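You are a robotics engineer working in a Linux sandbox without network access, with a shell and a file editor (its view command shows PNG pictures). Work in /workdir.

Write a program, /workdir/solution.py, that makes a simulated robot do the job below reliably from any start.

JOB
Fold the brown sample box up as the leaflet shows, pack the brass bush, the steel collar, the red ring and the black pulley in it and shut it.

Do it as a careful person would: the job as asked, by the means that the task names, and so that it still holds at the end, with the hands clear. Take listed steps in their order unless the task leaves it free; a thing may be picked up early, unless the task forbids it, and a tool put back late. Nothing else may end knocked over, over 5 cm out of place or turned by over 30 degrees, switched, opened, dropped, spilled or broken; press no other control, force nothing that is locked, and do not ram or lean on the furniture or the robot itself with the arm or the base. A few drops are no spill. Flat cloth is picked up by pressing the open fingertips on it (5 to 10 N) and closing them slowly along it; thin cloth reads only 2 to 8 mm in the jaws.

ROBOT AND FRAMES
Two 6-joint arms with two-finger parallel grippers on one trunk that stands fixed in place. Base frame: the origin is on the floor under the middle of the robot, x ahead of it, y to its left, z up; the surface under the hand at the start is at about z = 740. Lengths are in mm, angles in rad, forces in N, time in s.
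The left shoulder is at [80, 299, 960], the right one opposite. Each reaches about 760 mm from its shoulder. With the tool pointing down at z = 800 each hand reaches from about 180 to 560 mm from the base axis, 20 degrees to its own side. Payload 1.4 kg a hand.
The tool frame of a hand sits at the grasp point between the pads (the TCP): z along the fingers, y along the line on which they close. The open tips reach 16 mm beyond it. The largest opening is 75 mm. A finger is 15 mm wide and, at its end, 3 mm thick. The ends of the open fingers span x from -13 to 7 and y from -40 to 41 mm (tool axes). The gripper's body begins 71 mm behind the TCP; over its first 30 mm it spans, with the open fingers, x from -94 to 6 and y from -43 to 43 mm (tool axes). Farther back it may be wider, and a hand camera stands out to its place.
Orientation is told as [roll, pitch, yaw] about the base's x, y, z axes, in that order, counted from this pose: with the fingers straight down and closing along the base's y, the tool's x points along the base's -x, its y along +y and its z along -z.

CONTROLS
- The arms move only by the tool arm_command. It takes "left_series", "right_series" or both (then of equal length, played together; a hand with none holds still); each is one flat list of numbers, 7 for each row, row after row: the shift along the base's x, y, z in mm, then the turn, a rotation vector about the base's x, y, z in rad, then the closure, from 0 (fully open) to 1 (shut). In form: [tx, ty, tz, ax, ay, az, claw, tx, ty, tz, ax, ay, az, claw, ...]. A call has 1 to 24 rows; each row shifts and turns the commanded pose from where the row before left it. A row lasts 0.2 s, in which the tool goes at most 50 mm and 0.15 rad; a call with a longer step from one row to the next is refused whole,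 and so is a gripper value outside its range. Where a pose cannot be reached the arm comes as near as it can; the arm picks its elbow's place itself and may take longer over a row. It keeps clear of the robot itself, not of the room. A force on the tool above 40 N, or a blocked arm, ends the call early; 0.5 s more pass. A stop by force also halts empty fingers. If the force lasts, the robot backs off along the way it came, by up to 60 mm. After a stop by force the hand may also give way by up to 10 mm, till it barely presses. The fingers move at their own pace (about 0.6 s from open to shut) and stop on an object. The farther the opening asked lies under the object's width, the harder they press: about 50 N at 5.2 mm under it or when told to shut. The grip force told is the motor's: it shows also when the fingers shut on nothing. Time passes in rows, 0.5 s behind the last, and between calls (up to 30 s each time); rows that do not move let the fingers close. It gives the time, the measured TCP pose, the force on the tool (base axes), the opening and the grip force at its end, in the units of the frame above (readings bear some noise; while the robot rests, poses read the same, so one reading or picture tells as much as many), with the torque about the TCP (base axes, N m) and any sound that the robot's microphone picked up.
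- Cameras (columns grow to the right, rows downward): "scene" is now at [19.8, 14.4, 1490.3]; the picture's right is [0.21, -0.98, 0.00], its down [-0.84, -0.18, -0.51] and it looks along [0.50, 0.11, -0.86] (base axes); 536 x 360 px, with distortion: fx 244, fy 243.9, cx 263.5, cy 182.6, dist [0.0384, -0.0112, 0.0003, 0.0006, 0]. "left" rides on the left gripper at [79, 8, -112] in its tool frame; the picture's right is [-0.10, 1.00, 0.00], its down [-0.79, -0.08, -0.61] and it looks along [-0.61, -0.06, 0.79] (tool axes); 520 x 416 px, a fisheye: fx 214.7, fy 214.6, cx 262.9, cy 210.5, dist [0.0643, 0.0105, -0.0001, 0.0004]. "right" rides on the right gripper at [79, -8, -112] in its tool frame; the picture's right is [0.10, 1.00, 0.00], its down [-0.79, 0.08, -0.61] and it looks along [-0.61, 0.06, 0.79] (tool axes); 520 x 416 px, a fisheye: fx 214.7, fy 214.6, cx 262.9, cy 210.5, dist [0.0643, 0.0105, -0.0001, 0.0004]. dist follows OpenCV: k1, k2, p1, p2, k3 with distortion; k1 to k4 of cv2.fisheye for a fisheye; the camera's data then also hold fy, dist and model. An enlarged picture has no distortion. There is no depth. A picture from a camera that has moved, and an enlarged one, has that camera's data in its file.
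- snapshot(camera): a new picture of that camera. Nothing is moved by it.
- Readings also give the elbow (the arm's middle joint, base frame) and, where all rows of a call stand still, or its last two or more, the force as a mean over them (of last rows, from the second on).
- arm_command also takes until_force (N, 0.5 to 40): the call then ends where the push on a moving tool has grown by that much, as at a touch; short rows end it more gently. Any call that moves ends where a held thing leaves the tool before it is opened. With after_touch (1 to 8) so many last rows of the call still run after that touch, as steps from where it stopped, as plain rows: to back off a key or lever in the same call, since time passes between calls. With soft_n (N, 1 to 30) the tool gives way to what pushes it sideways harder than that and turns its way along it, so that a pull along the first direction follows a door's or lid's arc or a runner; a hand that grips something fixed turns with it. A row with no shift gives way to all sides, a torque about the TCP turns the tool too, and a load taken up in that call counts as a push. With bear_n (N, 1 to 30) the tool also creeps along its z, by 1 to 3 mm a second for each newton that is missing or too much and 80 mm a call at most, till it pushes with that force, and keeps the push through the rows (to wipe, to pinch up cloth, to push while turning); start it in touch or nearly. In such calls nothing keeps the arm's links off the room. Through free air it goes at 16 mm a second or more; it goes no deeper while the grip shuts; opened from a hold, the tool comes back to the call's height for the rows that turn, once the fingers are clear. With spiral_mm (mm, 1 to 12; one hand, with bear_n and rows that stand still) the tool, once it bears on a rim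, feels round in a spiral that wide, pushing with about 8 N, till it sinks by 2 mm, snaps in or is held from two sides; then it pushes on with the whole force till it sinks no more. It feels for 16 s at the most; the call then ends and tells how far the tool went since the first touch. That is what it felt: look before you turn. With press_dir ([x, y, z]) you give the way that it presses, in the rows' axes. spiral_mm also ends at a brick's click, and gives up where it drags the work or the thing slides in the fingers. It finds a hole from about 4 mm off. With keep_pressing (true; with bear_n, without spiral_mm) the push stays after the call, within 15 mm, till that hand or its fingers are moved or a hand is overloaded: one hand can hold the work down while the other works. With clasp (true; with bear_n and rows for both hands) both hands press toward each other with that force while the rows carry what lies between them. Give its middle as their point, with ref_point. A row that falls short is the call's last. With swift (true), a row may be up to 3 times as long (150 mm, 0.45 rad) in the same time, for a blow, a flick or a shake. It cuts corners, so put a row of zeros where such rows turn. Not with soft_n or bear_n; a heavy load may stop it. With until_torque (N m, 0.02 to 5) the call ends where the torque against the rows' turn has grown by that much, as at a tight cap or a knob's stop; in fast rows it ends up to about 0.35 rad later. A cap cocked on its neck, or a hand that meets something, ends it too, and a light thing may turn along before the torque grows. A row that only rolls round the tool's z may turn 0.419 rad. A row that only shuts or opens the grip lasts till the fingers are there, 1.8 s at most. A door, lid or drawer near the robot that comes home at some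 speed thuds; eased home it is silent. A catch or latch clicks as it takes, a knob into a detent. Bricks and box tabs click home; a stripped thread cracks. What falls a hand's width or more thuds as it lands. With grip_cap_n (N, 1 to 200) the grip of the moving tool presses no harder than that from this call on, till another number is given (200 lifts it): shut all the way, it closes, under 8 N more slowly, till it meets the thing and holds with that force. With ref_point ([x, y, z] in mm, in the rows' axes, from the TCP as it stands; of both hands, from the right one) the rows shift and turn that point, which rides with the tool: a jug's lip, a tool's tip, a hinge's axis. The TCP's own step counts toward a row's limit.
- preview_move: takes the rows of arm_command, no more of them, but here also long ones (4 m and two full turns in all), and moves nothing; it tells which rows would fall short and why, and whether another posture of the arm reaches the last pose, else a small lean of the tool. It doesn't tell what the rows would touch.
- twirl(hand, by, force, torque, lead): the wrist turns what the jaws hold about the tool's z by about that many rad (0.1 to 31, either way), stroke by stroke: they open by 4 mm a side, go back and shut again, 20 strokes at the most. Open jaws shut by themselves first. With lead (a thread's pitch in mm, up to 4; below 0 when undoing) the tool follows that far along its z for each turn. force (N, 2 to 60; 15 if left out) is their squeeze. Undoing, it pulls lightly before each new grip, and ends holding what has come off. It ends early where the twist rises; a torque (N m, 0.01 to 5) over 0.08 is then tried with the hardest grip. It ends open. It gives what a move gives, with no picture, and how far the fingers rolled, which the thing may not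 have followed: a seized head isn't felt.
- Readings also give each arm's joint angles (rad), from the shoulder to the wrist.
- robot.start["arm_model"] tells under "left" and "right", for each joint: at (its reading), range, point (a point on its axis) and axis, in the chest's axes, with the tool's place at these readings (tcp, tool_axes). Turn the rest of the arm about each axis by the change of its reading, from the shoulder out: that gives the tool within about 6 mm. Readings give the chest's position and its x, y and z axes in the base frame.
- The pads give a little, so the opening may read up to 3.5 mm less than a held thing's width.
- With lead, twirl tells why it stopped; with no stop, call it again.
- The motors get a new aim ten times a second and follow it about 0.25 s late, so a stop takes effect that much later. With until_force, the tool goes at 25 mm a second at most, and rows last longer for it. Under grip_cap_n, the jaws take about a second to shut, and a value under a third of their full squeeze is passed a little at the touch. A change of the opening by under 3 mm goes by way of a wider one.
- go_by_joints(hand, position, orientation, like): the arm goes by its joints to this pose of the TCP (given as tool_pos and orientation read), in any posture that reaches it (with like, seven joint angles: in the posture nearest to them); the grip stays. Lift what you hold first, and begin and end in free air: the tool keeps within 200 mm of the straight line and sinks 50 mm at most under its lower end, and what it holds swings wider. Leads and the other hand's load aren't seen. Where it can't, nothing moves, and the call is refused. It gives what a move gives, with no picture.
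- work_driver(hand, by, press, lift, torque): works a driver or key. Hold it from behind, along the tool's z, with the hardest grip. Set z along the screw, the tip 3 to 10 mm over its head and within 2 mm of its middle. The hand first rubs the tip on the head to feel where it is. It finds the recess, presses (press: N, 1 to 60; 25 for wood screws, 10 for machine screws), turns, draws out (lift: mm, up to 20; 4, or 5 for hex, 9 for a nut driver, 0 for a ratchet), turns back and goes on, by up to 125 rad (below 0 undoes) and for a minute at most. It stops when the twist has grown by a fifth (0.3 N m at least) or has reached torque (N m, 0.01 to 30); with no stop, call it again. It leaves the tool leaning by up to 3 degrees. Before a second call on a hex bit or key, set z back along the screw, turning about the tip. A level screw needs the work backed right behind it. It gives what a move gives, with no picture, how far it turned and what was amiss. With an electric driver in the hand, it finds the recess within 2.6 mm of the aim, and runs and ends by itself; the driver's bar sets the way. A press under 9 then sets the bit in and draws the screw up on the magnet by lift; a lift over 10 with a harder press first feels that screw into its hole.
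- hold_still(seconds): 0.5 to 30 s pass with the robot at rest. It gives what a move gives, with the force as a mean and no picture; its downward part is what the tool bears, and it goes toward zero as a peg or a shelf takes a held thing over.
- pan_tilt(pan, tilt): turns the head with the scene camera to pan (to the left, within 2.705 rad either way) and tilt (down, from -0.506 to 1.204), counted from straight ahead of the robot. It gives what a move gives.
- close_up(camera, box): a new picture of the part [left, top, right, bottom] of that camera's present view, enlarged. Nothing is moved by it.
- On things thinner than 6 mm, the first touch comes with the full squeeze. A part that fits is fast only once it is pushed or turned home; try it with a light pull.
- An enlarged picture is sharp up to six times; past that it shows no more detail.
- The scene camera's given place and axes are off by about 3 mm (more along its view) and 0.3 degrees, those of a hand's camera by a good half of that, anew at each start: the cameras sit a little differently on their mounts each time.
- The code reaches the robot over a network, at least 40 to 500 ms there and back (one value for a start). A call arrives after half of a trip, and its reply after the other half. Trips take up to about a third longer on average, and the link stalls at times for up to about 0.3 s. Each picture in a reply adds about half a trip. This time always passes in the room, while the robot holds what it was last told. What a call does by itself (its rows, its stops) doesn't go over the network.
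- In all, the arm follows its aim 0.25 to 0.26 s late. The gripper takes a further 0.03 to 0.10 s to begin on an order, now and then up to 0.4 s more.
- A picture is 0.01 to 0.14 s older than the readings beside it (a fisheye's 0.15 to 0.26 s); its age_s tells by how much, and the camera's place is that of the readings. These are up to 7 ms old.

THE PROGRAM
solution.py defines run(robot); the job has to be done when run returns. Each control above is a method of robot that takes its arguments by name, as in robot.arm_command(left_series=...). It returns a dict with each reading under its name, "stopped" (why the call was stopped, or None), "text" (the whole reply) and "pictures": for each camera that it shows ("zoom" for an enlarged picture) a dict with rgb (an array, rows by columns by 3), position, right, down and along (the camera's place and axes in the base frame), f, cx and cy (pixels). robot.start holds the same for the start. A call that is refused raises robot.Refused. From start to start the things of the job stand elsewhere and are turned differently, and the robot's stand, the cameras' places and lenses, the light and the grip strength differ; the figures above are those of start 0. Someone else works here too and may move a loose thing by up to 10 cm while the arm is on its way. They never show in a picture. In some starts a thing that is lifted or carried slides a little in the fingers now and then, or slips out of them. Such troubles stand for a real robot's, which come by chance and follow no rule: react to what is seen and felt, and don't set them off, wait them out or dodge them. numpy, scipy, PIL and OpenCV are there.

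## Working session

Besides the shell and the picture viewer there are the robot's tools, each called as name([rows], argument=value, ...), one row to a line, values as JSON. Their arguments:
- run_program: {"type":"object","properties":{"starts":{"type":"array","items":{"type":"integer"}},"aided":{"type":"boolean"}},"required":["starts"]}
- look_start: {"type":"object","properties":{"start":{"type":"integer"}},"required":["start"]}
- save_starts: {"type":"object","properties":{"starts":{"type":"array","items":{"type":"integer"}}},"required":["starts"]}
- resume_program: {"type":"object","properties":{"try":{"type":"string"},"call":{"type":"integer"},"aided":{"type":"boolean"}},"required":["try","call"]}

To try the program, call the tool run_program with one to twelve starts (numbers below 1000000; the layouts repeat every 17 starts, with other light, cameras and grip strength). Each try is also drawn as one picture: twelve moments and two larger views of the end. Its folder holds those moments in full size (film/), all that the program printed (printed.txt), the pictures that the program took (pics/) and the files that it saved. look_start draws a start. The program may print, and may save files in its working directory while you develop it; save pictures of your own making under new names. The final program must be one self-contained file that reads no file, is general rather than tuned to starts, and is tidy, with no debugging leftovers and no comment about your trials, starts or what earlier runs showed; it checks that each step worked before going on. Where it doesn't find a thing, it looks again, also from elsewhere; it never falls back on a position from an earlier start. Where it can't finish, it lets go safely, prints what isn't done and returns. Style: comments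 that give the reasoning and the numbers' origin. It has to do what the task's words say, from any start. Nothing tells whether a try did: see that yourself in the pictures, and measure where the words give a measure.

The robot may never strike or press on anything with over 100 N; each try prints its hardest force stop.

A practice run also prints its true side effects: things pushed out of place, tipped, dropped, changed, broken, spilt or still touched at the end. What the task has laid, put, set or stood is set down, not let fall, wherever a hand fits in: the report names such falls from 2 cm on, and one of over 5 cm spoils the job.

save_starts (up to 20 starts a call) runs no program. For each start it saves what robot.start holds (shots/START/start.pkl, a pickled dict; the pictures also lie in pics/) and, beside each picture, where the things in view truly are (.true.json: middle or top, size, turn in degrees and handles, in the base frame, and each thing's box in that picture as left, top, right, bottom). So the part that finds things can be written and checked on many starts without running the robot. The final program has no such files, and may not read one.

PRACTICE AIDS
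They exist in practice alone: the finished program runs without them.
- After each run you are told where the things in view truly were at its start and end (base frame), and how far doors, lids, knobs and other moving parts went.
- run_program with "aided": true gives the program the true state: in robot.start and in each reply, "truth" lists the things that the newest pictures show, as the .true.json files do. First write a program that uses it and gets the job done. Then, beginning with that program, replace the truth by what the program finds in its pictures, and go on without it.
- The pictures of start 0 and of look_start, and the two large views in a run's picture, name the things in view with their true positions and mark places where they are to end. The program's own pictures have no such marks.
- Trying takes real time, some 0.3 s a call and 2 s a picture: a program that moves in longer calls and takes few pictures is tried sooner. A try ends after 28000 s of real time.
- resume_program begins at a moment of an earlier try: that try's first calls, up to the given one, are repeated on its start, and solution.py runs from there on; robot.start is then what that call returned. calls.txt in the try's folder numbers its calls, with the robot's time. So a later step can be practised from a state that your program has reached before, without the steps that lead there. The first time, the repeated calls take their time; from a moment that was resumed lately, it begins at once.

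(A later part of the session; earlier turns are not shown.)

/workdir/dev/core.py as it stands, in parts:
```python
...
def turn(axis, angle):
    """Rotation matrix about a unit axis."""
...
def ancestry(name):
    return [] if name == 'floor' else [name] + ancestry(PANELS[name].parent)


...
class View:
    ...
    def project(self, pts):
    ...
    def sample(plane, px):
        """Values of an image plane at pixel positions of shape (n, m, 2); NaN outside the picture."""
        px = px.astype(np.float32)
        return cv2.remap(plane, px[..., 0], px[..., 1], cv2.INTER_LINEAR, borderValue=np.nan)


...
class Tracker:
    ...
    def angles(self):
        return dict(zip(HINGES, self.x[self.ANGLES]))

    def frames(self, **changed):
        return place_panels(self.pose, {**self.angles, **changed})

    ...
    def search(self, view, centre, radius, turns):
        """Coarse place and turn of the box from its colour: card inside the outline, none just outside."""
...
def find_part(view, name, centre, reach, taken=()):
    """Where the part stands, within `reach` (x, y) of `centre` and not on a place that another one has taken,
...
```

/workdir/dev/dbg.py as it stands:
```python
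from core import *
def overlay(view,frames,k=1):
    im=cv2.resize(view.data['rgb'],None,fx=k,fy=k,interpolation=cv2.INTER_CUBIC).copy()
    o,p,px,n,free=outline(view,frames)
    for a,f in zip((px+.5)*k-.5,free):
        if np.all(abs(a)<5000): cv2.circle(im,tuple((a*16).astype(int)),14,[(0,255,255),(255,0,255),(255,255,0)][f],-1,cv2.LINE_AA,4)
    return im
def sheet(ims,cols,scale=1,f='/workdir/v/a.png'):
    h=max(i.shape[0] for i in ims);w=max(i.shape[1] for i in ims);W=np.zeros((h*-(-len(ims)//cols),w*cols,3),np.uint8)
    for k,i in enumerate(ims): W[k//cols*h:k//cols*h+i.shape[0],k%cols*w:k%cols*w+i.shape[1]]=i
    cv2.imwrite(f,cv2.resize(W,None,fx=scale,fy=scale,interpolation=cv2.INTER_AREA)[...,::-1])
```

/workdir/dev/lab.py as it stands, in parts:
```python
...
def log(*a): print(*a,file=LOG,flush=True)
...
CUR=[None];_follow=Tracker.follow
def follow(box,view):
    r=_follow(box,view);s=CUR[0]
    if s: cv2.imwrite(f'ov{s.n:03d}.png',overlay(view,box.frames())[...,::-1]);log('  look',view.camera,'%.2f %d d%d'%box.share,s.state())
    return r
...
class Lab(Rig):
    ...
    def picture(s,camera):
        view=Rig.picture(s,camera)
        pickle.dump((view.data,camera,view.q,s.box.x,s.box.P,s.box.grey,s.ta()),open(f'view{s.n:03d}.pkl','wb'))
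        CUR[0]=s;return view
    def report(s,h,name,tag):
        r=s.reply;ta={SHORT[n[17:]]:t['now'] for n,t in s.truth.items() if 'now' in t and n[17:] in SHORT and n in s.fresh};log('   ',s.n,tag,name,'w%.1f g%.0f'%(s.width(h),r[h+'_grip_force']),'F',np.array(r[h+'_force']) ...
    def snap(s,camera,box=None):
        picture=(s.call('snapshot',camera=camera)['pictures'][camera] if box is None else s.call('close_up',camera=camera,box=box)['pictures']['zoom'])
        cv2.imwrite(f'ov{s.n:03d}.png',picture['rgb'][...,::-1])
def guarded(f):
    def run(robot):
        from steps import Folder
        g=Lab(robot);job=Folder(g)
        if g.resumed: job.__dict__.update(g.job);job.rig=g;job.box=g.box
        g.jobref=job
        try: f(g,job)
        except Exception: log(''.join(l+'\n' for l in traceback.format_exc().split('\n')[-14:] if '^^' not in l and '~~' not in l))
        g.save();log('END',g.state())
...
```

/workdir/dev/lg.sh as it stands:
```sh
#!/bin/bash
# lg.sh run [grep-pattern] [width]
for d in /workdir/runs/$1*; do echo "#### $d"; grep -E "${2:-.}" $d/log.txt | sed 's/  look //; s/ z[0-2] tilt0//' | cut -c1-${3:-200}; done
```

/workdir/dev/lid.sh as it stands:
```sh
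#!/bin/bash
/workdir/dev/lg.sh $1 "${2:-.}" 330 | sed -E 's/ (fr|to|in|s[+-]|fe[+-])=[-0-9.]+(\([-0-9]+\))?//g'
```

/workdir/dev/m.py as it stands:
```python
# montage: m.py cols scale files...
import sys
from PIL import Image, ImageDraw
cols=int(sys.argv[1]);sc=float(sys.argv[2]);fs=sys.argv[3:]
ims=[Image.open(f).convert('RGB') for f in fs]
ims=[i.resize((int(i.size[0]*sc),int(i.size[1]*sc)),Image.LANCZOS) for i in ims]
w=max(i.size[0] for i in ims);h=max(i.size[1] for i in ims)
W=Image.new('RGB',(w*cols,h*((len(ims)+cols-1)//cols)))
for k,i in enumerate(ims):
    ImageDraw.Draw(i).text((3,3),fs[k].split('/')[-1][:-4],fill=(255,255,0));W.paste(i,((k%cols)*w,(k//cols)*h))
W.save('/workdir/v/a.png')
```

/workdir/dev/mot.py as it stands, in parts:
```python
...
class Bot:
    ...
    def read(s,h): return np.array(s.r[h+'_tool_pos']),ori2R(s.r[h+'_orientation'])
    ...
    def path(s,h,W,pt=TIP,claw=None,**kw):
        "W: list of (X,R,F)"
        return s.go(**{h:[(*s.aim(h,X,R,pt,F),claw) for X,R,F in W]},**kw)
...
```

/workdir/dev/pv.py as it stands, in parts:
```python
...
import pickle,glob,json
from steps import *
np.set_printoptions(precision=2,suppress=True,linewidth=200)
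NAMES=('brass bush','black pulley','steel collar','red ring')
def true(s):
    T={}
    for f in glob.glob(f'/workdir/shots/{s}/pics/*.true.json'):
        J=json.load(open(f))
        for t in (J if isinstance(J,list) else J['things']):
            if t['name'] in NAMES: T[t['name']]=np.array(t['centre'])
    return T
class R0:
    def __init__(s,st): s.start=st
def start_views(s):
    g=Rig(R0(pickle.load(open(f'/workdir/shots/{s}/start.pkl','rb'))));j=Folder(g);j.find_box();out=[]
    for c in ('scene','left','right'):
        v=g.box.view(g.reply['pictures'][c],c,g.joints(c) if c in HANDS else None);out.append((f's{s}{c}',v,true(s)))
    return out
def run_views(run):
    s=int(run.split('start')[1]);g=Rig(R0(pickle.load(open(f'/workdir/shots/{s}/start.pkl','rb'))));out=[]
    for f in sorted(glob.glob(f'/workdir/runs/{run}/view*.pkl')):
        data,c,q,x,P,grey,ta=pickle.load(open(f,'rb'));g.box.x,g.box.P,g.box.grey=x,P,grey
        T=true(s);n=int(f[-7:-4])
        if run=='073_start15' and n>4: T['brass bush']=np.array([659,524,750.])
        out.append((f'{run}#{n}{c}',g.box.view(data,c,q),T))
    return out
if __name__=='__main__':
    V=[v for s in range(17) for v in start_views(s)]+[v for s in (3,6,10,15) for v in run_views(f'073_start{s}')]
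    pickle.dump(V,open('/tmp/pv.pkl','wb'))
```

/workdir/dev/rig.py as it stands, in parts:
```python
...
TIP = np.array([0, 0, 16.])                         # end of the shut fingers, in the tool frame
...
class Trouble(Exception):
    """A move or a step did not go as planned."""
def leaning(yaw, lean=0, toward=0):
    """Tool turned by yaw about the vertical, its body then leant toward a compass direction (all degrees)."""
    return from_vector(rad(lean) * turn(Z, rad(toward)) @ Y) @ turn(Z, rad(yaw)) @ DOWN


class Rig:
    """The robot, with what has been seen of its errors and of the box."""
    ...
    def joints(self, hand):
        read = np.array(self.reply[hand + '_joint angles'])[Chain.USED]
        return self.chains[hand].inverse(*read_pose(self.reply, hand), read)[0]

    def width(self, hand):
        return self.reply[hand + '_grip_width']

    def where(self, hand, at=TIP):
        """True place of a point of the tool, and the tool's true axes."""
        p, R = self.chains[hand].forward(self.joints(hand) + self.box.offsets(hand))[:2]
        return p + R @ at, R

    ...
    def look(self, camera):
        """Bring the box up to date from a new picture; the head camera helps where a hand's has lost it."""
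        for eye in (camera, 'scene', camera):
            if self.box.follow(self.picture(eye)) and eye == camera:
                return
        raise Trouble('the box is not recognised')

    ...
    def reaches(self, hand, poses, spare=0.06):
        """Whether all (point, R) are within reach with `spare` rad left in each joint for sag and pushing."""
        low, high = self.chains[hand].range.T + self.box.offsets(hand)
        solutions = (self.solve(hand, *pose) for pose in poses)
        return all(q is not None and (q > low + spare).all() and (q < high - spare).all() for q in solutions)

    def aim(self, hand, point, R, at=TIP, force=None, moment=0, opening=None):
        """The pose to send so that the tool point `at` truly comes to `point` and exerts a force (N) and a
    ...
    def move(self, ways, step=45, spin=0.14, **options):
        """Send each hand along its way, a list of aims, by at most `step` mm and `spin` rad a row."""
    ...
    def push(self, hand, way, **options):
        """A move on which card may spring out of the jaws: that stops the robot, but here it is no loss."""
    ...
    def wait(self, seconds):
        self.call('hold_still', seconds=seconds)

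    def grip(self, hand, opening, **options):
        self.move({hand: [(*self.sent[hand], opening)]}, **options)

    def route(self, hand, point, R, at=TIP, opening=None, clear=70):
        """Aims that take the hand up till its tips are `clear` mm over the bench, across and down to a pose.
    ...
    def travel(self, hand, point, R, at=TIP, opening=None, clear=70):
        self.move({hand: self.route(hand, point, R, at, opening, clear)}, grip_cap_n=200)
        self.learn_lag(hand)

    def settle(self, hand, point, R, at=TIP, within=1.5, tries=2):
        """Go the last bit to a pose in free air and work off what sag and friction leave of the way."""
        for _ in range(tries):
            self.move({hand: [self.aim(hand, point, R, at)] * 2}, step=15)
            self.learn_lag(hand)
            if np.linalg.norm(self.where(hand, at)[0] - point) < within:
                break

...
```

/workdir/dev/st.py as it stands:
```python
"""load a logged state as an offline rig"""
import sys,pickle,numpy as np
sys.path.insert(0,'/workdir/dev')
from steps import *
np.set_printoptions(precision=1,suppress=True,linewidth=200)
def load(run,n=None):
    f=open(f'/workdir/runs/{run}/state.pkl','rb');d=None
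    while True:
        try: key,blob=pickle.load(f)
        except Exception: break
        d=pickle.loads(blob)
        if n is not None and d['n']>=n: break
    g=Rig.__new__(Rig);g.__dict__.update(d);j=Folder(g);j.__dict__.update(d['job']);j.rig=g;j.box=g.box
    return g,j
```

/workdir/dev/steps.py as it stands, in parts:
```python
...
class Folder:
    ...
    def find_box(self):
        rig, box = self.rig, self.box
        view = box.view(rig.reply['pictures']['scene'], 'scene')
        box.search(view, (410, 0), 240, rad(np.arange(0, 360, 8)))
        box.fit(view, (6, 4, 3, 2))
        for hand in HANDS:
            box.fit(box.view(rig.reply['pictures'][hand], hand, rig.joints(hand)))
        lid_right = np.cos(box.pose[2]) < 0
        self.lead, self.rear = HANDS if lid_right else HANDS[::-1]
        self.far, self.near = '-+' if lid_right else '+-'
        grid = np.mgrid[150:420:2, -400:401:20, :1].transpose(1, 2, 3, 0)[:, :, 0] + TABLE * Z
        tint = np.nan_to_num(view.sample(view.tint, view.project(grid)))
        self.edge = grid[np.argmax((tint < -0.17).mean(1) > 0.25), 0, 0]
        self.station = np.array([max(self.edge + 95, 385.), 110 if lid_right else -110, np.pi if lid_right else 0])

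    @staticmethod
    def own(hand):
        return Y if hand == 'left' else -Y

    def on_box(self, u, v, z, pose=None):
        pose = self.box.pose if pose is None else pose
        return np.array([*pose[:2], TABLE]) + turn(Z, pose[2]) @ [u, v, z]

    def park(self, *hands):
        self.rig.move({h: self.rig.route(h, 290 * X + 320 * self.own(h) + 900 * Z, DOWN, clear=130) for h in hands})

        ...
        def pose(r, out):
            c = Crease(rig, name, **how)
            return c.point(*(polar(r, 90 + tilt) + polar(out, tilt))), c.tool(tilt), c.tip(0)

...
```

View /workdir/v/a.png

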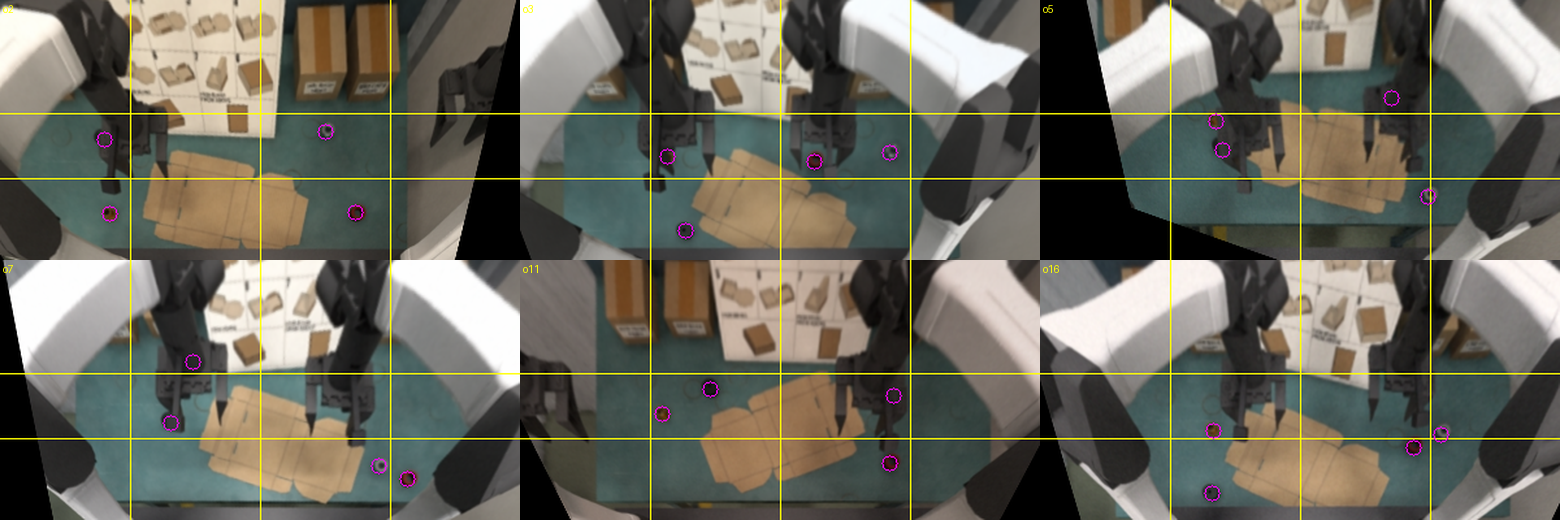

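```bash
cd /workdir/dev; python3 - <<'E'
s=open('steps.py').read()
old=s[s.index("        view = box.view(rig.reply['pictures']['scene'], 'scene')"):s.index("    @staticmethod\n    def own")]
new='''        views = [box.view(rig.reply['pictures']['scene'], 'scene')]
        box.search(views[0], (410, 0), 240, rad(np.arange(0, 360, 8)))
        box.fit(views[0], (6, 4, 3, 2))
        for hand in HANDS:
            views.append(box.view(rig.reply['pictures'][hand], hand, rig.joints(hand)))
            box.fit(views[-1])
        lid_right = np.cos(box.pose[2]) < 0
        self.lead, self.rear = HANDS if lid_right else HANDS[::-1]
        self.far, self.near = '-+' if lid_right else '+-'
        grid = np.mgrid[150:500:2, -800:801:8, :1].transpose(1, 2, 3, 0)[:, :, 0] + TABLE * Z
        bench = np.array([np.nan_to_num(view.sample(view.tint, view.project(grid))) < -0.18 for view in views])
        self.edge = grid[np.argmax(bench[0][:, 50:151].mean(1) > 0.25), 0, 0]
        self.ends = grid[0, bench.any(0)[85:].mean(0) > 0.5, 1][[0, -1]]
        self.station = np.array([max(self.edge + 95, 385.), 110 if lid_right else -110, np.pi if lid_right else 0])

'''
s=s.replace(old,new)
open('steps.py','w').write(s)
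open('parts.py','w').write('''from steps import *

# ---------------------------------------------------------------- packing

UPRIGHT = 10   # degrees that the hand leans toward its camera when it sets a part into the box


class Packer(Folder):
    def __init__(self, rig):
        super().__init__(rig)
        self.places = {}

    def packed(self, name):
        return name in self.places and self.places[name][2] > TABLE

    def others(self, name):
        return [place for other, place in self.places.items() if other != name]

    def spot_part(self, view, name, centre, reach):
        """Look for a part in a picture, on the bench and, once the box stands, on its floor."""
        rig, taken = self.rig, self.others(name)
        for hand in HANDS:
            # A hand camera is a black lump of the pulley's size.
            ray = rig.where(hand, np.array([88, 0, -120.]))[0] - view.eye
            if hand != view.camera and ray[2] < 0:
                taken += [view.eye + ray * (z - view.eye[2]) / ray[2] * [1, 1, 0] + Z * (TABLE - view.eye[2])
                          for z in (TABLE - 10, TABLE + 30)]
        place, sure = find_part(view, name, centre * [1, 1, 0] + TABLE * Z, reach, taken)
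        if sure < 0.8 and self.box.angles['front'] > 80:
            # The walls may hide a good part of the rim, but nothing else lies in the box.
            place, sure = find_part(view, name, self.on_box(0, 0, CARD), (70, 55), taken)
            sure += 0.2
        if sure > 0.8:
            self.places[name] = place
        return sure > 0.8

    def survey(self, names):
        """Find parts with the hands drawn back; for those that are hidden, look from other places too."""
        rig = self.rig
        for name in names:
            self.places.pop(name, None)
        for x, y, lean in ((340, 300, 40), (290, 320, 0), (340, 180, 40), (340, 400, 30)):
            rig.move({h: rig.route(h, x * X + y * self.own(h) + 920 * Z, leaning(0, lean, 180), opening=75, clear=175)
                      for h in HANDS}, grip_cap_n=200)
            for camera in ('scene', *HANDS):
                view = rig.picture(camera)
                self.box.follow(view)
                centre = (self.edge + 230) * X + (0 if camera == 'scene' else 290 * self.own(camera))
                for name in names:
                    if name not in self.places:
                        self.spot_part(view, name, centre, (240, 620 if camera == 'scene' else 340))
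                        rig.note_part(name, self.places.get(name), camera)
                if all(name in self.places for name in names):
                    return
        raise Trouble('not found: ' + ', '.join(name for name in names if name not in self.places))

    @staticmethod
    def hand_for(place):
        return 'left' if place[1] > 0 else 'right'

    def crowding(self, name, place, R):
        """By how many mm the open gripper, as a row of balls, would run into the card, the other parts, the
        leaflet at the back of the bench, the robot's plate or the wall beside the bench."""
        y = PARTS[name][0] + 12
        balls = np.array([(0, y, 8, 8), (0, -y, 8, 8), (-12, y + 9, -25, 20), (-12, -y - 9, -25, 20), (-20, 28, -68, 30),
                          (-20, -28, -68, 30), (-70, 0, -75, 32), (84, 0, -112, 26)])
        at, size = place + (balls[:, :3] - TIP) @ R.T, balls[:, 3]
        card = np.concatenate([PANELS[n].face @ A.T + t for n, (A, t) in self.box.frames().items()])
        things = np.array([place + 1000 * Z, *card[card[:, 2] > TABLE + 10]])
        gaps = [cKDTree(things).query(at)[0] - 5, at[:, 0] - 180, at[:, 1] - self.ends[0] + 30,
                np.where(at[:, 2] > TABLE + 45, self.edge + 335 + 0.3 * (at[:, 2] - TABLE) - at[:, 0], 99)]
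        gaps += [np.linalg.norm(at - other - 4 * Z, axis=1) - 25 for other in self.others(name)]
        return (size - np.array(gaps)).clip(0).max(1).sum()

    def approach(self, name, place, leans=(UPRIGHT, 20, 30, 40, 48)):
        """The lean and the tool's axes for a part at a place: as upright, and as straight out from the arm's
        foot, as reach and room allow. Also tells what it lacks in room."""
        hand = self.hand_for(place)
        out = place - self.rig.chains[hand].point[0]
        heading, options = deg(np.arctan2(out[1], out[0])), []
        for lean in leans:
            for swing in (0, 30, -30, 60, -60, 90, -90):
                R = leaning(heading + swing, lean, heading + swing + 180)
                crowding = self.crowding(name, place, R)
                options.append((crowding + lean / 2 + abs(swing) / 30 + 30 * (lean > 40), lean, R, crowding))
        for _, lean, R, crowding in sorted(options, key=lambda option: option[0]):
            if self.rig.reaches(hand, [(place, R), (place + 60 * Z, R)]):
                return lean, R, crowding
        return None, None, np.inf

    def in_the_way(self):
        """Points that the blank passes on its way to the station, and where the hands work at its two ends."""
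        blank = np.concatenate([np.r_[p.rim, p.face[::4]] for p in PANELS.values()])
        gap = self.station - self.box.pose
        gap[2] = (gap[2] + np.pi) % (2 * np.pi) - np.pi
        poses = [self.box.pose + k * gap for k in np.linspace(0, 1, 9)]
        ends = [self.on_box(u, v, 0, self.station) for u in (-45, 0, 45) for v in (-215, 350)]
        return np.concatenate([blank @ turn(Z, pose[2]).T + [*pose[:2], TABLE] for pose in poses] + [ends])

    def handy(self, name, place, busy):
        """Whether a part can wait at this place till it is packed: out of the work, and beyond the raised lid."""
        lean, _, crowding = self.approach(name, place) if abs(place[1]) > 315 else (None, None, 0)
        return lean == UPRIGHT and crowding < 6 and np.linalg.norm(busy - place, axis=1).min() > 58

    def waiting_place(self, name, hand, lean, busy):
        """The nearest handy place on a hand's side of the bench, and the tool's axes for it."""
        side = self.own(hand)
        grid = [x * X + y * side + TABLE * Z for x in np.arange(self.edge + 60, 500, 20) for y in range(345, 540, 15)]
        for place in sorted(grid, key=lambda place: np.linalg.norm(place[:2] - [380, 350 * side[1]])):
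            if (self.ends[0] + 60 < place[1] < self.ends[1] - 60 and np.linalg.norm(busy - place, axis=1).min() > 70
                    and all(np.linalg.norm(other - place) > 85 for other in self.others(name))
                    and self.handy(name, place, busy)):
                _, R, crowding = self.approach(name, place, [lean])
                if crowding < 10:
                    return place, R
        raise Trouble(f'there is no room to set the {name} aside')

    def clearance(self, hand):
        """How high a hand carries its fingertips: over the parts, the walls, or the raised lid."""
        return 55 if self.box.angles['front'] < 80 else 85 if hand == self.lead else 175

    def pick(self, name):
        """Take a part from the bench; returns the hand and its lean."""
        rig, (radius, _, level, width) = self.rig, PARTS[name]
        for _ in range(5):
            place = self.places[name]
            hand, (lean, R, _) = self.hand_for(place), self.approach(name, place)
            if self.packed(name) or lean is None:
                raise Trouble(f'the {name} is out of reach')
            at = TIP + lean / 12 * X
            rig.travel(hand, place + 50 * Z, R, at, min(75, 2 * radius + 24), self.clearance(hand))
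            if not self.spot_part(rig.picture(hand), name, place, (130, 130)):
                raise Trouble(f'the {name} is not where it was')
            rig.note_part(name, self.places[name], hand)
            if np.linalg.norm(self.places[name] - place) < 15:
                break
        else:
            raise Trouble(f'the {name} keeps moving')
        # Touching the bench beside the part tells the fingertips' true height.
        place = self.places[name]
        rig.settle(hand, place + 27 * Z, R, at, tries=1)
        rig.move({hand: [rig.aim(hand, place + 11 * Z, R, at)]}, step=8)
        rig.move({hand: [rig.aim(hand, place, R, at, -3.5 * Z)]}, step=4)
        ground = rig.where(hand, at)[0][2] - TABLE
        rig.report(hand, name, 'ground %.1f' % ground)
        if ground > 12:
            raise Trouble(f'the fingers have landed on the {name}')
        rig.settle(hand, place + (ground + level) * Z, R, at)
        rig.grip(hand, 0)
        rig.report(hand, name, 'gripped')
        if not width - 6 < rig.width(hand) < 2 * radius + 3:
            raise Trouble(f'the {name} is not between the fingers')
        return hand, lean

    def put(self, hand, name, place, R, lean):
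        """Lower the held part till it stands, let go of it and see where it is."""
        rig, at, place = self.rig, TIP + lean / 12 * X, place + PARTS[name][2] * Z
        if rig.width(hand) < 15:
            raise Trouble(f'the {name} has slipped out')
        rig.settle(hand, place + 28 * Z, R, at, tries=1)
        rig.move({hand: [rig.aim(hand, place + 11 * Z, R, at)]}, step=8)
        rig.move({hand: [rig.aim(hand, place, R, at, -4 * Z)]}, step=4)
        rig.report(hand, name, 'set %.1f' % (rig.where(hand, at)[0] - place)[2])
        opening = rig.width(hand) + 12
        rig.push(hand, [rig.aim(hand, place, R, at, -1 * Z), rig.aim(hand, place, R, at, opening=opening)], step=8)
        rig.move({hand: [rig.aim(hand, place + 25 * Z, R, at), rig.aim(hand, place + 70 * Z, R, at)] }, step=15)
        self.places[name] = place - PARTS[name][2] * Z
        rig.wait(0.5)
        if not self.spot_part(rig.picture(hand), name, place, (30, 30)):
            raise Trouble(f'the {name} is not where it was put')
        rig.note_part(name, self.places[name], hand)

    def set_aside(self, name, hand, lean, busy):
        place, R = self.waiting_place(name, hand, lean, busy)
        self.rig.travel(hand, place + 45 * Z, R, clear=min(self.clearance(hand), 85))
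        self.put(hand, name, place, R, lean)

    def recover(self):
        """After a mishap with a part: set down whatever is held, open the hands and draw them up."""
        rig = self.rig
        for hand in HANDS:
            point, R = rig.where(hand)
            if rig.opening[hand] < 5 and rig.width(hand) > 15:
                try:
                    rig.move({hand: [rig.aim(hand, point * [1, 1, 0] + TABLE * Z, R, force=-2 * Z)]}, step=5, until_force=12)
                except Trouble:
                    pass
                rig.grip(hand, min(75, rig.width(hand) + 12))
            if point[2] < TABLE + 80:
                rig.push(hand, [rig.aim(hand, point * [1, 1, 0] + (TABLE + 80) * Z, R)], step=15)

    def clear_bench(self):
        """Move the parts that lie in the blank's way, or too far out to be packed in one go, to handy places."""
        self.survey(PARTS)
        for _ in range(10):
            busy = self.in_the_way()
            awkward = [name for name, place in self.places.items() if not self.handy(name, place, busy)]
            if not awkward:
                return
            name = min(awkward, key=lambda name: self.places[name][0])
            try:
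                self.set_aside(name, *self.pick(name), busy)
            except Trouble as trouble:
                self.rig.say(trouble)
                self.recover()
                self.survey([name])
        raise Trouble('the parts cannot be cleared out of the way')

    def berth(self, name, hand):
        """The free place on the box's floor, in the hand's own row if it can be, that leaves the most room."""
        row = -31 if hand == self.lead else 31
        spots = [(u, v) for v in (row, -row) for u in (33, -33)] + [(u, v) for u in range(-44, 45, 11) for v in (-40, 0, 40)]
        for room in (58, 50, 0):
            for u, v in spots:
                if all(np.linalg.norm(other - self.on_box(u, v, CARD)) > room for other in self.others(name)):
                    return u, v

    def stow(self, name, hand):
        rig, (u, v) = self.rig, self.berth(name, hand)

        def tool():
            yaw = deg(self.box.pose[2]) % 180 - 180 * (deg(self.box.pose[2]) % 180 > 90) - 90 * self.own(hand)[1]
            return leaning(yaw, UPRIGHT, yaw + 180)

        if hand == self.rear:
            rig.travel(hand, self.on_box(u, 170, 175), tool(), clear=175)
        rig.travel(hand, self.on_box(u, v, 85), tool(), clear=85)
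        rig.look(hand)
        rig.settle(hand, self.on_box(u, v, 65), tool(), tries=1)
        self.put(hand, name, self.on_box(u, v, CARD), tool(), UPRIGHT)

    def pack(self):
        rig = self.rig
        for _ in range(16):
            loose = [name for name in PARTS if not self.packed(name)]
            if not loose:
                return
            name = min(loose, key=lambda name: (self.hand_for(self.places[name]) == self.rear, self.places[name][0]))
            try:
                hand, lean = self.pick(name)
                if lean == UPRIGHT:
                    self.stow(name, hand)
                    self.withdraw(hand)
                else:
                    self.set_aside(name, hand, lean, self.on_box(0, 0, 0)[None])
            except Trouble as trouble:
                rig.say(trouble)
                self.recover()
                self.survey([name])
        raise Trouble('not packed: ' + ', '.join(loose))

    def withdraw(self, hand):
        rig = self.rig
        if hand == self.rear:
            rig.move({hand: [rig.aim(hand, self.on_box(0, 170, 175), rig.where(hand)[1])]})
        else:
            self.park(hand)
''')
s=open('lab.py').read()
s=s.replace("from steps import Folder\n        g=Lab(robot);job=Folder(g)","from parts import Packer\n        g=Lab(robot);job=Packer(g)")
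s=s.replace("    def snap(s,","""    def say(s,t): log('  !!',s.n,t)
    def note_part(s,name,p,cam):
        t=s.truth.get(name)
        log('   ',s.n,'part',name,cam,p if p is None else p-TABLE*Z,'err',None if p is None or t is None else (p-t['centre'])[:2],'true z',t and (t['centre'][2]-740,t['tilt']))
    def snap(s,""")
s=s.replace("        CUR[0]=s;return view","        cv2.imwrite(f'ov{s.n:03d}.png',view.data['rgb'][...,::-1]);CUR[0]=s;return view")
s=s.replace("or name in ancestry(n)","or name in ancestry(n)").replace("(n==name or n in ancestry(name)","name in PANELS and (n==name or n in ancestry(name)")
open('lab.py','w').write(s)
s=open('st.py').read().replace('from steps import','from parts import').replace('j=Folder(g)','j=Packer(g)');open('st.py','w').write(s)
E
cat > t23.py <<'E'
from pv import *
from parts import *
import time
for s in range(17):
    g=Rig(R0(pickle.load(open(f'/workdir/shots/{s}/start.pkl','rb'))));j=Packer(g);j.find_box()
    j.places={n:p*[1,1,0]+TABLE*Z for n,p in true(s).items()};busy=j.in_the_way();o=f'{s} edge {j.edge:.0f} {j.ends}';t0=time.time()
    for n in sorted(j.places,key=lambda n:j.places[n][0]):
        p=j.places[n];lean,R,c=j.approach(n,p);o+=f' | {n[-4:]} {p[0]:.0f},{p[1]:.0f} l{lean} c{c:.0f} cam{deg(np.arctan2(R[1,0],R[0,0])):.0f}'
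        if not j.handy(n,p,busy):
            try: q,R=j.waiting_place(n,j.hand_for(p),lean,busy);j.places[n]=q;o+=f' ->{q[0]:.0f},{q[1]:.0f}'
            except Trouble as t: o+=' NO ROOM'
    print(o,'%.1fs'%(time.time()-t0))
E
python3 t23.py
```

```text
0 edge 216 [-432.  768.] | bush 308,502 l10 c0 cam-141 | lley 324,431 l10 c0 cam-154 | ring 423,-233 l10 c0 cam-170 ->376,-345 | llar 524,-161 l10 c2 cam-73 ->476,-345 0.2s
1 edge 252 [-536.  664.] | bush 466,335 l10 c0 cam-175 ->372,405 | ring 504,-323 l10 c0 cam177 | lley 615,423 l40 c21 cam-168 ->472,390 | llar 650,-270 l40 c56 cam-177 ->372,-345 0.3s
2 edge 192 [-448.  760.] | bush 294,462 l10 c0 cam-145 | ring 296,-292 l10 c0 cam-148 ->372,-345 | lley 521,478 l40 c0 cam-159 ->372,420 | llar 545,-202 l40 c11 cam-169 ->452,-375 0.3s
3 edge 194 [-536.  664.] | lley 241,292 l10 c4 cam-92 ->374,405 | ring 454,-105 l10 c0 cam-154 ->374,-345 | bush 469,348 l10 c0 cam-173 ->474,390 | llar 480,-337 l10 c0 cam145 0.3s
4 edge 194 [-448.  768.] | ring 365,-230 l10 c0 cam-167 ->374,-345 | lley 430,438 l10 c0 cam-160 | llar 467,-186 l10 c0 cam-164 ->454,-375 | bush 537,473 l40 c1 cam-160 ->334,405 0.3s
5 edge 254 [-584.  616.] | llar 345,-394 l10 c0 cam162 | lley 490,239 l10 c0 cam172 ->374,345 | bush 575,259 l30 c0 cam175 ->454,375 | ring 648,-283 l40 c52 cam-178 ->434,-420 0.2s
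6 edge 302 [-632.  568.] | bush 430,256 l10 c0 cam173 ->382,405 | ring 498,-455 l10 c0 cam161 ->362,-465 | lley 582,360 l10 c0 cam-173 | llar 669,-344 l40 c25 cam176 ->462,-480 0.4s
7 edge 210 [-632.  560.] | ring 278,-453 l10 c0 cam115 | llar 315,-366 l10 c0 cam165 | lley 450,275 l10 c0 cam176 ->370,405 | bush 635,208 l40 c83 cam171 ->290,375 0.2s
8 edge 198 [-440.  760.] | bush 292,491 l10 c0 cam-141 | ring 325,-188 l10 c0 cam-157 ->378,-345 | llar 443,-172 l10 c0 cam-162 ->458,-375 | lley 549,380 l40 c9 cam-171 ->478,420 0.2s
9 edge 252 [-536.  672.] | ring 363,-305 l10 c0 cam179 ->372,-345 | bush 498,405 l10 c0 cam-167 | lley 575,349 l30 c1 cam-175 ->372,405 | llar 605,-277 l40 c11 cam-178 ->452,-375 0.3s
10 edge 198 [-488.  712.] | llar 348,-210 l10 c0 cam-163 ->378,-345 | lley 412,460 l10 c0 cam-156 | ring 425,-268 l10 c0 cam-175 ->458,-375 | bush 602,380 l40 c62 cam-172 ->318,435 0.3s
11 edge 212 [-640.  560.] | ring 325,-337 l10 c0 cam172 ->372,-405 | bush 475,361 l10 c0 cam-172 | llar 533,-351 l30 c0 cam174 ->472,-390 | lley 552,215 l40 c0 cam170 ->372,345 0.2s
12 edge 258 [-536.  664.] | ring 340,-250 l10 c0 cam-170 ->378,-345 | lley 354,354 l10 c0 cam-170 ->378,405 | llar 492,-300 l10 c0 cam-180 ->458,-375 0.2s
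13 edge 214 [-488.  720.] | lley 316,464 l10 c0 cam-147 | llar 401,-210 l10 c0 cam-165 ->374,-360 | ring 431,-289 l10 c0 cam-178 ->454,-390 | bush 571,396 l40 c15 cam-169 ->394,405 0.3s
14 edge 206 [-536.  664.] | lley 382,372 l10 c0 cam-167 ->386,405 | ring 476,-354 l10 c0 cam173 | llar 529,-229 l30 c1 cam-171 ->386,-345 | bush 537,364 l40 c0 cam-172 ->286,375 0.2s
15 edge 304 [-488.  712.] | ring 458,-229 l10 c0 cam-170 ->384,-345 | lley 592,480 l20 c0 cam-161 ->384,420 | llar 643,-302 l40 c0 cam180 ->464,-375 | bush 681,447 l40 c35 cam-167 ->484,420 0.7s
16 edge 200 [-640.  568.] | lley 232,271 l10 c11 cam110 ->380,405 | ring 373,-348 l10 c0 cam171 | llar 414,-435 l10 c0 cam159 | bush 426,267 l10 c0 cam175 ->280,375 0.2s
```

```bash
cd /workdir; cat > solution.py <<'E'
import sys
sys.path.insert(0,'/workdir/dev')
from lab import *
from parts import *
@guarded
def run(g,j):
    j.ends=np.array([-536,664.])
    j.survey(PARTS)
    j.pack()
    j.park(*HANDS)
    g.snap('scene',[200,130,340,240])
E
```

```text
(no output)
```

resume_program(try="067_start1", call=430, aided=true)

```text
start 1: the program ran to its end; ended at 704 s after 6 calls; force stops 0; side effects: none; picture: runs/074_start1/film.png
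truly, at the start (base frame, mm): brown sample box middle [422.0, 85.0, 741.0], turned 154.0 degrees; brass bush middle [466.0, 335.0, 750.0], turned 19.0 degrees; brown sample box inside top [421.0, 84.0, 743.0], turned 154.0 degrees; steel collar middle [650.0, -270.0, 748.0], turned -135.0 degrees; red ring middle [504.0, -323.0, 749.0], turned 139.0 degrees; black pulley middle [615.0, 423.0, 749.0], turned 102.0 degrees; brown sample box lid middle [337.0, -92.0, 741.0], turned to -0.0 degrees (shut 90.0, open 0.0); brown sample box lid flap middle [298.0, -174.0, 741.0], turned to 0.0 degrees (shut 90.0, open 0.0); brown sample box right lid wing middle [241.0, -49.0, 741.0], turned to 0.0 degrees (shut 90.0, open 0.0); brown sample box back wall middle [378.0, -6.0, 741.0], turned to -0.0 degrees (shut 90.0, open 0.0); brown sample box left lid wing middle [431.0, -140.0, 741.0], turned to 0.0 degrees (shut 90.0, open 0.0); brown sample box right back ear middle [275.0, 45.0, 741.0], turned to 0.0 degrees (shut 90.0, open 0.0); brown sample box left back ear middle [483.0, -55.0, 741.0], turned to 0.0 degrees (shut 90.0, open 0.0); brown sample box right side middle [318.0, 135.0, 741.0], turned to 0.0 degrees (shut 90.0, open 0.0); brown sample box left side middle [526.0, 35.0, 741.0], turned to 0.0 degrees (shut 90.0, open 0.0); brown sample box front wall middle [466.0, 176.0, 741.0], turned to -0.0 degrees (shut 90.0, open 0.0)
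truly, at the end (base frame, mm): brown sample box middle [388.0, 1.0, 741.0], turned -176.0 degrees; brass bush middle [466.0, 335.0, 750.0], turned 19.0 degrees; brown sample box inside top [388.0, -1.0, 743.0], turned -176.0 degrees; steel collar middle [650.0, -270.0, 748.0], turned -135.0 degrees; red ring middle [504.0, -323.0, 749.0], turned 139.0 degrees; black pulley middle [615.0, 423.0, 749.0], turned 102.0 degrees; brown sample box lid flap middle [405.0, -241.0, 845.0], turned to 79.7 degrees (shut 90.0, open 0.0); brown sample box right lid wing middle [311.0, -184.0, 813.0], turned to 79.2 degrees (shut 90.0, open 0.0); brown sample box lid middle [401.0, -183.0, 795.0], turned to -1.7 degrees (shut 90.0, open 0.0); brown sample box left lid wing middle [491.0, -171.0, 813.0], turned to 79.1 degrees (shut 90.0, open 0.0); brown sample box right back ear middle [329.0, -81.0, 766.0], turned to 81.9 degrees (shut 90.0, open 0.0); brown sample box wall top middle [383.0, 74.0, 790.0], turned to 80.0 degrees (shut 90.0, open 0.0); brown sample box back wall middle [395.0, -97.0, 753.0], turned to 27.7 degrees (shut 90.0, open 0.0); brown sample box front wall middle [383.0, 77.0, 766.0], turned to 89.5 degrees (shut 90.0, open 0.0); brown sample box inner wall middle [383.0, 70.0, 767.0], turned to 99.0 degrees (shut 90.0, open 0.0); brown sample box left back ear middle [459.0, -72.0, 766.0], turned to 82.0 degrees (shut 90.0, open 0.0)
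truly, parts that move: brown sample box lid turns from 90 (shut) to 0 (open) degrees: -0 at the start, -1.7 to -0 on the way, -1.7 at the end; brown sample box lid flap turns from 90 (shut) to 0 (open) degrees: 0 at the start, 0 to 79.7 on the way, 79.7 at the end; brown sample box right lid wing turns from 90 (shut) to 0 (open) degrees: 0 at the start, 0 to 79.2 on the way, 79.2 at the end; brown sample box back wall turns from 90 (shut) to 0 (open) degrees: -0 at the start, -0 to 27.7 on the way, 27.7 at the end; brown sample box left lid wing turns from 90 (shut) to 0 (open) degrees: 0 at the start, 0 to 79.1 on the way, 79.1 at the end; brown sample box right back ear turns from 90 (shut) to 0 (open) degrees: 0 at the start, 0 to 81.9 on the way, 81.9 at the end; brown sample box left back ear turns from 90 (shut) to 0 (open) degrees: 0 at the start, 0 to 82 on the way, 82 at the end; brown sample box right side turns from 90 (shut) to 0 (open) degrees: 0 at the start, 0 to 88.7 on the way, 88.7 at the end
```

```bash
cd /workdir; dev/lid.sh 074
```

```text
#### /workdir/runs/074_start1
resumed 0.0 /workdir/runs/068_start1/state.pkl call 432
scene 0.99 198 d1 #434 t698 box 386,2,183 (true 388,1,184) ba=28(28) fl=87(80) be+=85(82) w+=80(79) be-=85(82) w-=83(79)
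    434 part brass bush scene None err None true z (10.0, 0)
    434 part steel collar scene [ 644.6 -268.     0. ] err [-5.4  2. ] true z (8.0, 0)
    434 part red ring scene None err None true z (9.0, 0)
    434 part black pulley scene None err None true z (9.0, 0)
left 1.00 151 d0 #435 t698 box 386,2,184 (true 388,1,184) ba=26(28) fl=89(80) be+=86(82) w+=80(79) be-=86(82) w-=80(79)
    435 part brass bush left [464.3 335.2   0. ] err [-1.7  0.2] true z (10.0, 0)
    435 part red ring left None err None true z (9.0, 0)
    435 part black pulley left [602.3 418.1   0. ] err [-12.7  -4.9] true z (9.0, 0)
right 1.00 263 d0 #436 t698 box 386,3,184 (true 388,1,184) ba=27(28) fl=87(80) be+=83(82) w+=79(79) be-=83(82) w-=81(79)
    436 part red ring right [ 496.3 -320.9    0. ] err [-7.7  2.1] true z (9.0, 0)
END #438 t704 box 386,3,184 (true 388,1,184) ba=27(28) fl=87(80) be+=83(82) w+=79(79) be-=83(82) w-=81(79)
```

```bash
cd /workdir; sed -i 's/self.places\[name\]\[2\] > TABLE$/self.places[name][2] > TABLE + 1/' dev/parts.py; python3 dev/m.py 3 1 runs/074_start1/ov43{4,5,6}.png
```

```text
(no output)
```

View /workdir/v/a.png

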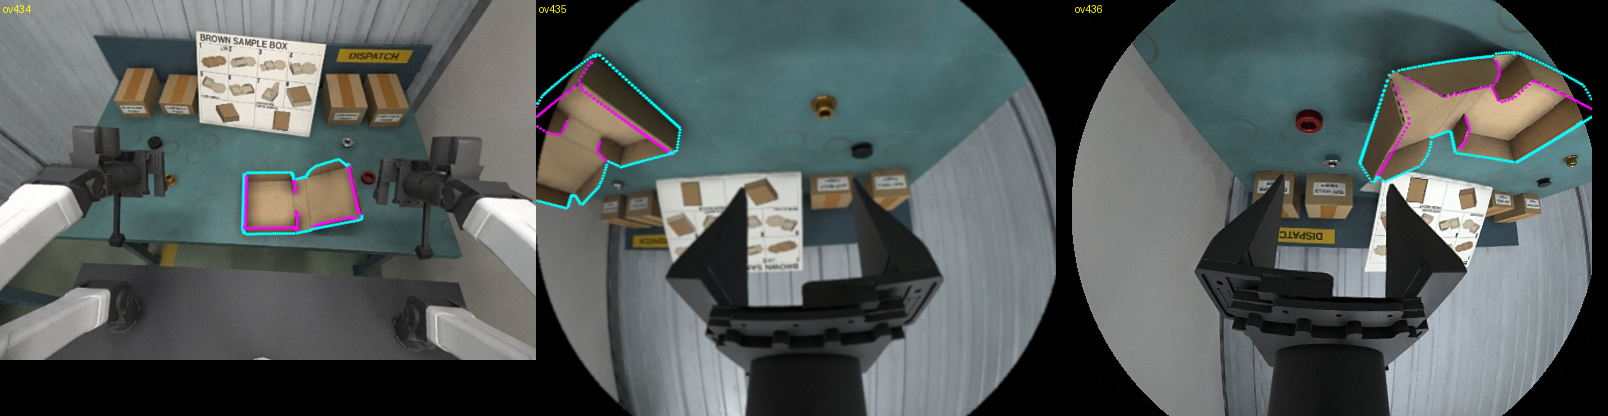

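resume_program(try="067_start1", call=430, aided=true)

```text
start 1: the program ran to its end; ended at 882 s after 115 calls; force stops 0; side effects: none; picture: runs/075_start1/film.png
truly, at the start (base frame, mm): brown sample box middle [422.0, 85.0, 741.0], turned 154.0 degrees; brass bush middle [466.0, 335.0, 750.0], turned 19.0 degrees; brown sample box inside top [421.0, 84.0, 743.0], turned 154.0 degrees; steel collar middle [650.0, -270.0, 748.0], turned -135.0 degrees; red ring middle [504.0, -323.0, 749.0], turned 139.0 degrees; black pulley middle [615.0, 423.0, 749.0], turned 102.0 degrees; brown sample box lid middle [337.0, -92.0, 741.0], turned to -0.0 degrees (shut 90.0, open 0.0); brown sample box lid flap middle [298.0, -174.0, 741.0], turned to 0.0 degrees (shut 90.0, open 0.0); brown sample box right lid wing middle [241.0, -49.0, 741.0], turned to 0.0 degrees (shut 90.0, open 0.0); brown sample box back wall middle [378.0, -6.0, 741.0], turned to -0.0 degrees (shut 90.0, open 0.0); brown sample box left lid wing middle [431.0, -140.0, 741.0], turned to 0.0 degrees (shut 90.0, open 0.0); brown sample box right back ear middle [275.0, 45.0, 741.0], turned to 0.0 degrees (shut 90.0, open 0.0); brown sample box left back ear middle [483.0, -55.0, 741.0], turned to 0.0 degrees (shut 90.0, open 0.0); brown sample box right side middle [318.0, 135.0, 741.0], turned to 0.0 degrees (shut 90.0, open 0.0); brown sample box left side middle [526.0, 35.0, 741.0], turned to 0.0 degrees (shut 90.0, open 0.0); brown sample box front wall middle [466.0, 176.0, 741.0], turned to -0.0 degrees (shut 90.0, open 0.0)
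truly, at the end (base frame, mm): brown sample box middle [390.0, 1.0, 741.0], turned -176.0 degrees; brass bush middle [350.0, 32.0, 753.0], turned -72.0 degrees; brown sample box inside top [390.0, -1.0, 743.0], turned -176.0 degrees; steel collar middle [422.0, -26.0, 751.0], turned -45.0 degrees; red ring middle [357.0, -34.0, 752.0], turned -124.0 degrees; black pulley middle [416.0, 34.0, 752.0], turned 4.0 degrees; brown sample box lid flap middle [407.0, -241.0, 846.0], turned to 79.7 degrees (shut 90.0, open 0.0); brown sample box right lid wing middle [312.0, -184.0, 813.0], turned to 79.2 degrees (shut 90.0, open 0.0); brown sample box lid middle [403.0, -182.0, 795.0], turned to -1.6 degrees (shut 90.0, open 0.0); brown sample box left lid wing middle [493.0, -171.0, 813.0], turned to 79.1 degrees (shut 90.0, open 0.0); brown sample box right back ear middle [330.0, -81.0, 766.0], turned to 81.9 degrees (shut 90.0, open 0.0); brown sample box wall top middle [384.0, 74.0, 790.0], turned to 80.0 degrees (shut 90.0, open 0.0); brown sample box back wall middle [397.0, -97.0, 753.0], turned to 27.7 degrees (shut 90.0, open 0.0); brown sample box front wall middle [384.0, 77.0, 766.0], turned to 89.5 degrees (shut 90.0, open 0.0); brown sample box inner wall middle [385.0, 70.0, 767.0], turned to 99.0 degrees (shut 90.0, open 0.0); brown sample box left back ear middle [460.0, -71.0, 766.0], turned to 82.0 degrees (shut 90.0, open 0.0)
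truly, parts that move: brown sample box lid turns from 90 (shut) to 0 (open) degrees: -0 at the start, -1.7 to -0 on the way, -1.6 at the end; brown sample box lid flap turns from 90 (shut) to 0 (open) degrees: 0 at the start, 0 to 79.7 on the way, 79.7 at the end; brown sample box right lid wing turns from 90 (shut) to 0 (open) degrees: 0 at the start, 0 to 79.2 on the way, 79.2 at the end; brown sample box back wall turns from 90 (shut) to 0 (open) degrees: -0 at the start, -0 to 27.7 on the way, 27.7 at the end; brown sample box left lid wing turns from 90 (shut) to 0 (open) degrees: 0 at the start, 0 to 79.1 on the way, 79.1 at the end; brown sample box right back ear turns from 90 (shut) to 0 (open) degrees: 0 at the start, 0 to 81.9 on the way, 81.9 at the end; brown sample box left back ear turns from 90 (shut) to 0 (open) degrees: 0 at the start, 0 to 82 on the way, 82 at the end; brown sample box right side turns from 90 (shut) to 0 (open) degrees: 0 at the start, 0 to 88.7 on the way, 88.7 at the end
```

```bash
cd /workdir; dev/lid.sh 075 | cut -c1-150; tail -3 runs/075_start1/calls.txt; python3 dev/m.py 4 0.75 $(ls runs/075_start1/ov*.png | tail -12)
```

```text
#### /workdir/runs/075_start1
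resumed 0.0 /workdir/runs/074_start1/state.pkl call 432
scene 0.99 199 d1 #434 t698 box 386,2,183 (true 388,1,184) ba=28(28) fl=87(80) be+=85(82) w+=80(79) be-=85(82) w-=83(79)
    434 part brass bush scene None err None true z (10.0, 0)
    434 part steel collar scene [ 644.6 -268.     0. ] err [-5.4  2. ] true z (8.0, 0)
    434 part red ring scene None err None true z (9.0, 0)
    434 part black pulley scene None err None true z (9.0, 0)
left 1.00 150 d0 #435 t698 box 386,2,183 (true 388,1,184) ba=26(28) fl=88(80) be+=86(82) w+=80(79) be-=86(82) w-=80(79)
    435 part brass bush left [464.6 335.5   0. ] err [-1.4  0.5] true z (10.0, 0)
    435 part red ring left None err None true z (9.0, 0)
    435 part black pulley left [600.  418.1   0. ] err [-15.   -4.9] true z (9.0, 0)
right 1.00 264 d0 #436 t698 box 386,3,184 (true 388,1,184) ba=27(28) fl=87(80) be+=83(82) w+=79(79) be-=84(82) w-=81(79)
    436 part red ring right [ 497.1 -320.9    0. ] err [-6.9  2.1] true z (9.0, 0)
    438 part brass bush left [463.6 340.7   0. ] err [-2.4  5.7] true z (10.0, 0)
    441 ground -0.8 brass bush w65.9 g0 F [-1.5 -0.8  4.4] M [1.2 0.3 0.5] 
    444 gripped brass bush w26.7 g57 F [-0.3  0.7 -0.2] M [ 0.1  0.  -0.1] 
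left 0.95 113 d0 #446 t716 box 386,3,184 (true 388,1,184) ba=27(28) fl=87(80) be+=84(82) w+=79(79) be-=84(82) w-=81(79)
    450 set -0.0 brass bush w26.7 g57 F [-0.4  0.9  5.7] M [-0.8 -0.1 -0.3] 
    454 part brass bush left [346.9  32.5   3. ] err [-2.1  0.5] true z (13.0, 0)
    457 part black pulley left [607.5 428.6   0. ] err [-7.5  5.6] true z (9.0, 0)
    460 ground 1.0 black pulley w72.4 g0 F [ 0.3 -1.3  5.7] M [1.6 0.7 1.1] 
    463 gripped black pulley w47.0 g57 F [ 0.5  0.4 -0.3] M [0.3 0.2 0. ] 
    467 set 0.1 black pulley w47.0 g56 F [-1.2 -0.2  6.5] M [-1.3 -0.4 -0.1] 
    471 part black pulley left [368.7 345.2   0. ] err [-9.3  4.2] true z (9.0, 0)
    473 part black pulley left [370.5 345.5   0. ] err [-7.5  4.5] true z (9.0, 0)
    476 ground -0.8 black pulley w72.1 g0 F [-2.3 -0.8  6.4] M [1.9 0.6 0.1] 
    479 gripped black pulley w47.0 g57 F [-0.6  0.1  0.4] M [ 0.1  0.2 -0.2] 
left 0.98 90 d0 #481 t772 box 386,3,184 (true 388,1,184) ba=27(28) fl=87(80) be+=84(82) w+=79(79) be-=85(82) w-=81(79)
    485 set -1.8 black pulley w47.0 g57 F [-2.1  3.1  5.6] M [-1.3 -0.5 -0.1] 
    489 part black pulley left [413.7  37.    3. ] err [-1.3  3. ] true z (12.0, 0)
    492 part red ring right [ 497.5 -325.     0. ] err [-6.5 -2. ] true z (9.0, 0)
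    495 ground 4.6 red ring w69.9 g0 F [-0.6  0.7  5.9] M [-2.   0.6 -0.4] 
    498 gripped red ring w44.8 g57 F [1.2 0.  0.3] M [-0.3  0.7  0.1] 
right 1.00 136 d0 #501 t807 box 386,3,184 (true 388,1,184) ba=27(28) fl=87(80) be+=83(82) w+=79(79) be-=83(82) w-=81(79)
    505 set 3.4 red ring w44.8 g57 F [-1.4 -1.6  5.5] M [ 0.6 -0.2  0.1] 
    509 part red ring right [354.4 -33.5   3. ] err [-1.6  0.5] true z (12.0, 0)
    512 part steel collar right [ 650.7 -272.8    0. ] err [ 0.7 -2.8] true z (8.0, 0)
    515 ground 6.6 steel collar w63.7 g0 F [-6.5  0.   9.9] M [-2.4  0.3 -1.7] 
    518 gripped steel collar w38.9 g57 F [-3.1 -0.3  0.9] M [ 0.3  0.3 -0.2] 
    522 set 2.4 steel collar w38.9 g57 F [-2.9 -0.7  9.4] M [1.6 1.6 0.6] 
    526 part steel collar right [ 369.7 -342.6    0. ] err [-6.3  0.4] true z (8.0, 0)
    528 part steel collar right [ 367.7 -342.1    0. ] err [-8.3  0.9] true z (8.0, 0)
    531 ground 3.5 steel collar w63.7 g0 F [0.  0.3 8.4] M [-1.7  1.1 -0.5] 
    533 gripped steel collar w39.2 g57 F [ 0.3 -0.1  0.5] M [-0.4  0.2 -0.1] 
right 0.99 119 d0 #536 t864 box 386,3,184 (true 389,1,184) ba=27(28) fl=87(80) be+=82(82) w+=79(79) be-=83(82) w-=81(79)
    540 set 3.8 steel collar w39.2 g57 F [-0.6 -1.6  6.1] M [ 0.6 -0.9  0.1] 
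    544 part steel collar right [419.7 -25.2   3. ] err [-2.3  0.8] true z (11.0, 0)
END #547 t882 box 386,3,184 (true 390,1,184) ba=27(28) fl=87(80) be+=82(82) w+=79(79) be-=83(82) w-=81(79)
543 878.0 s arm_command
544 881.8 s arm_command
545 881.9 s close_up
```

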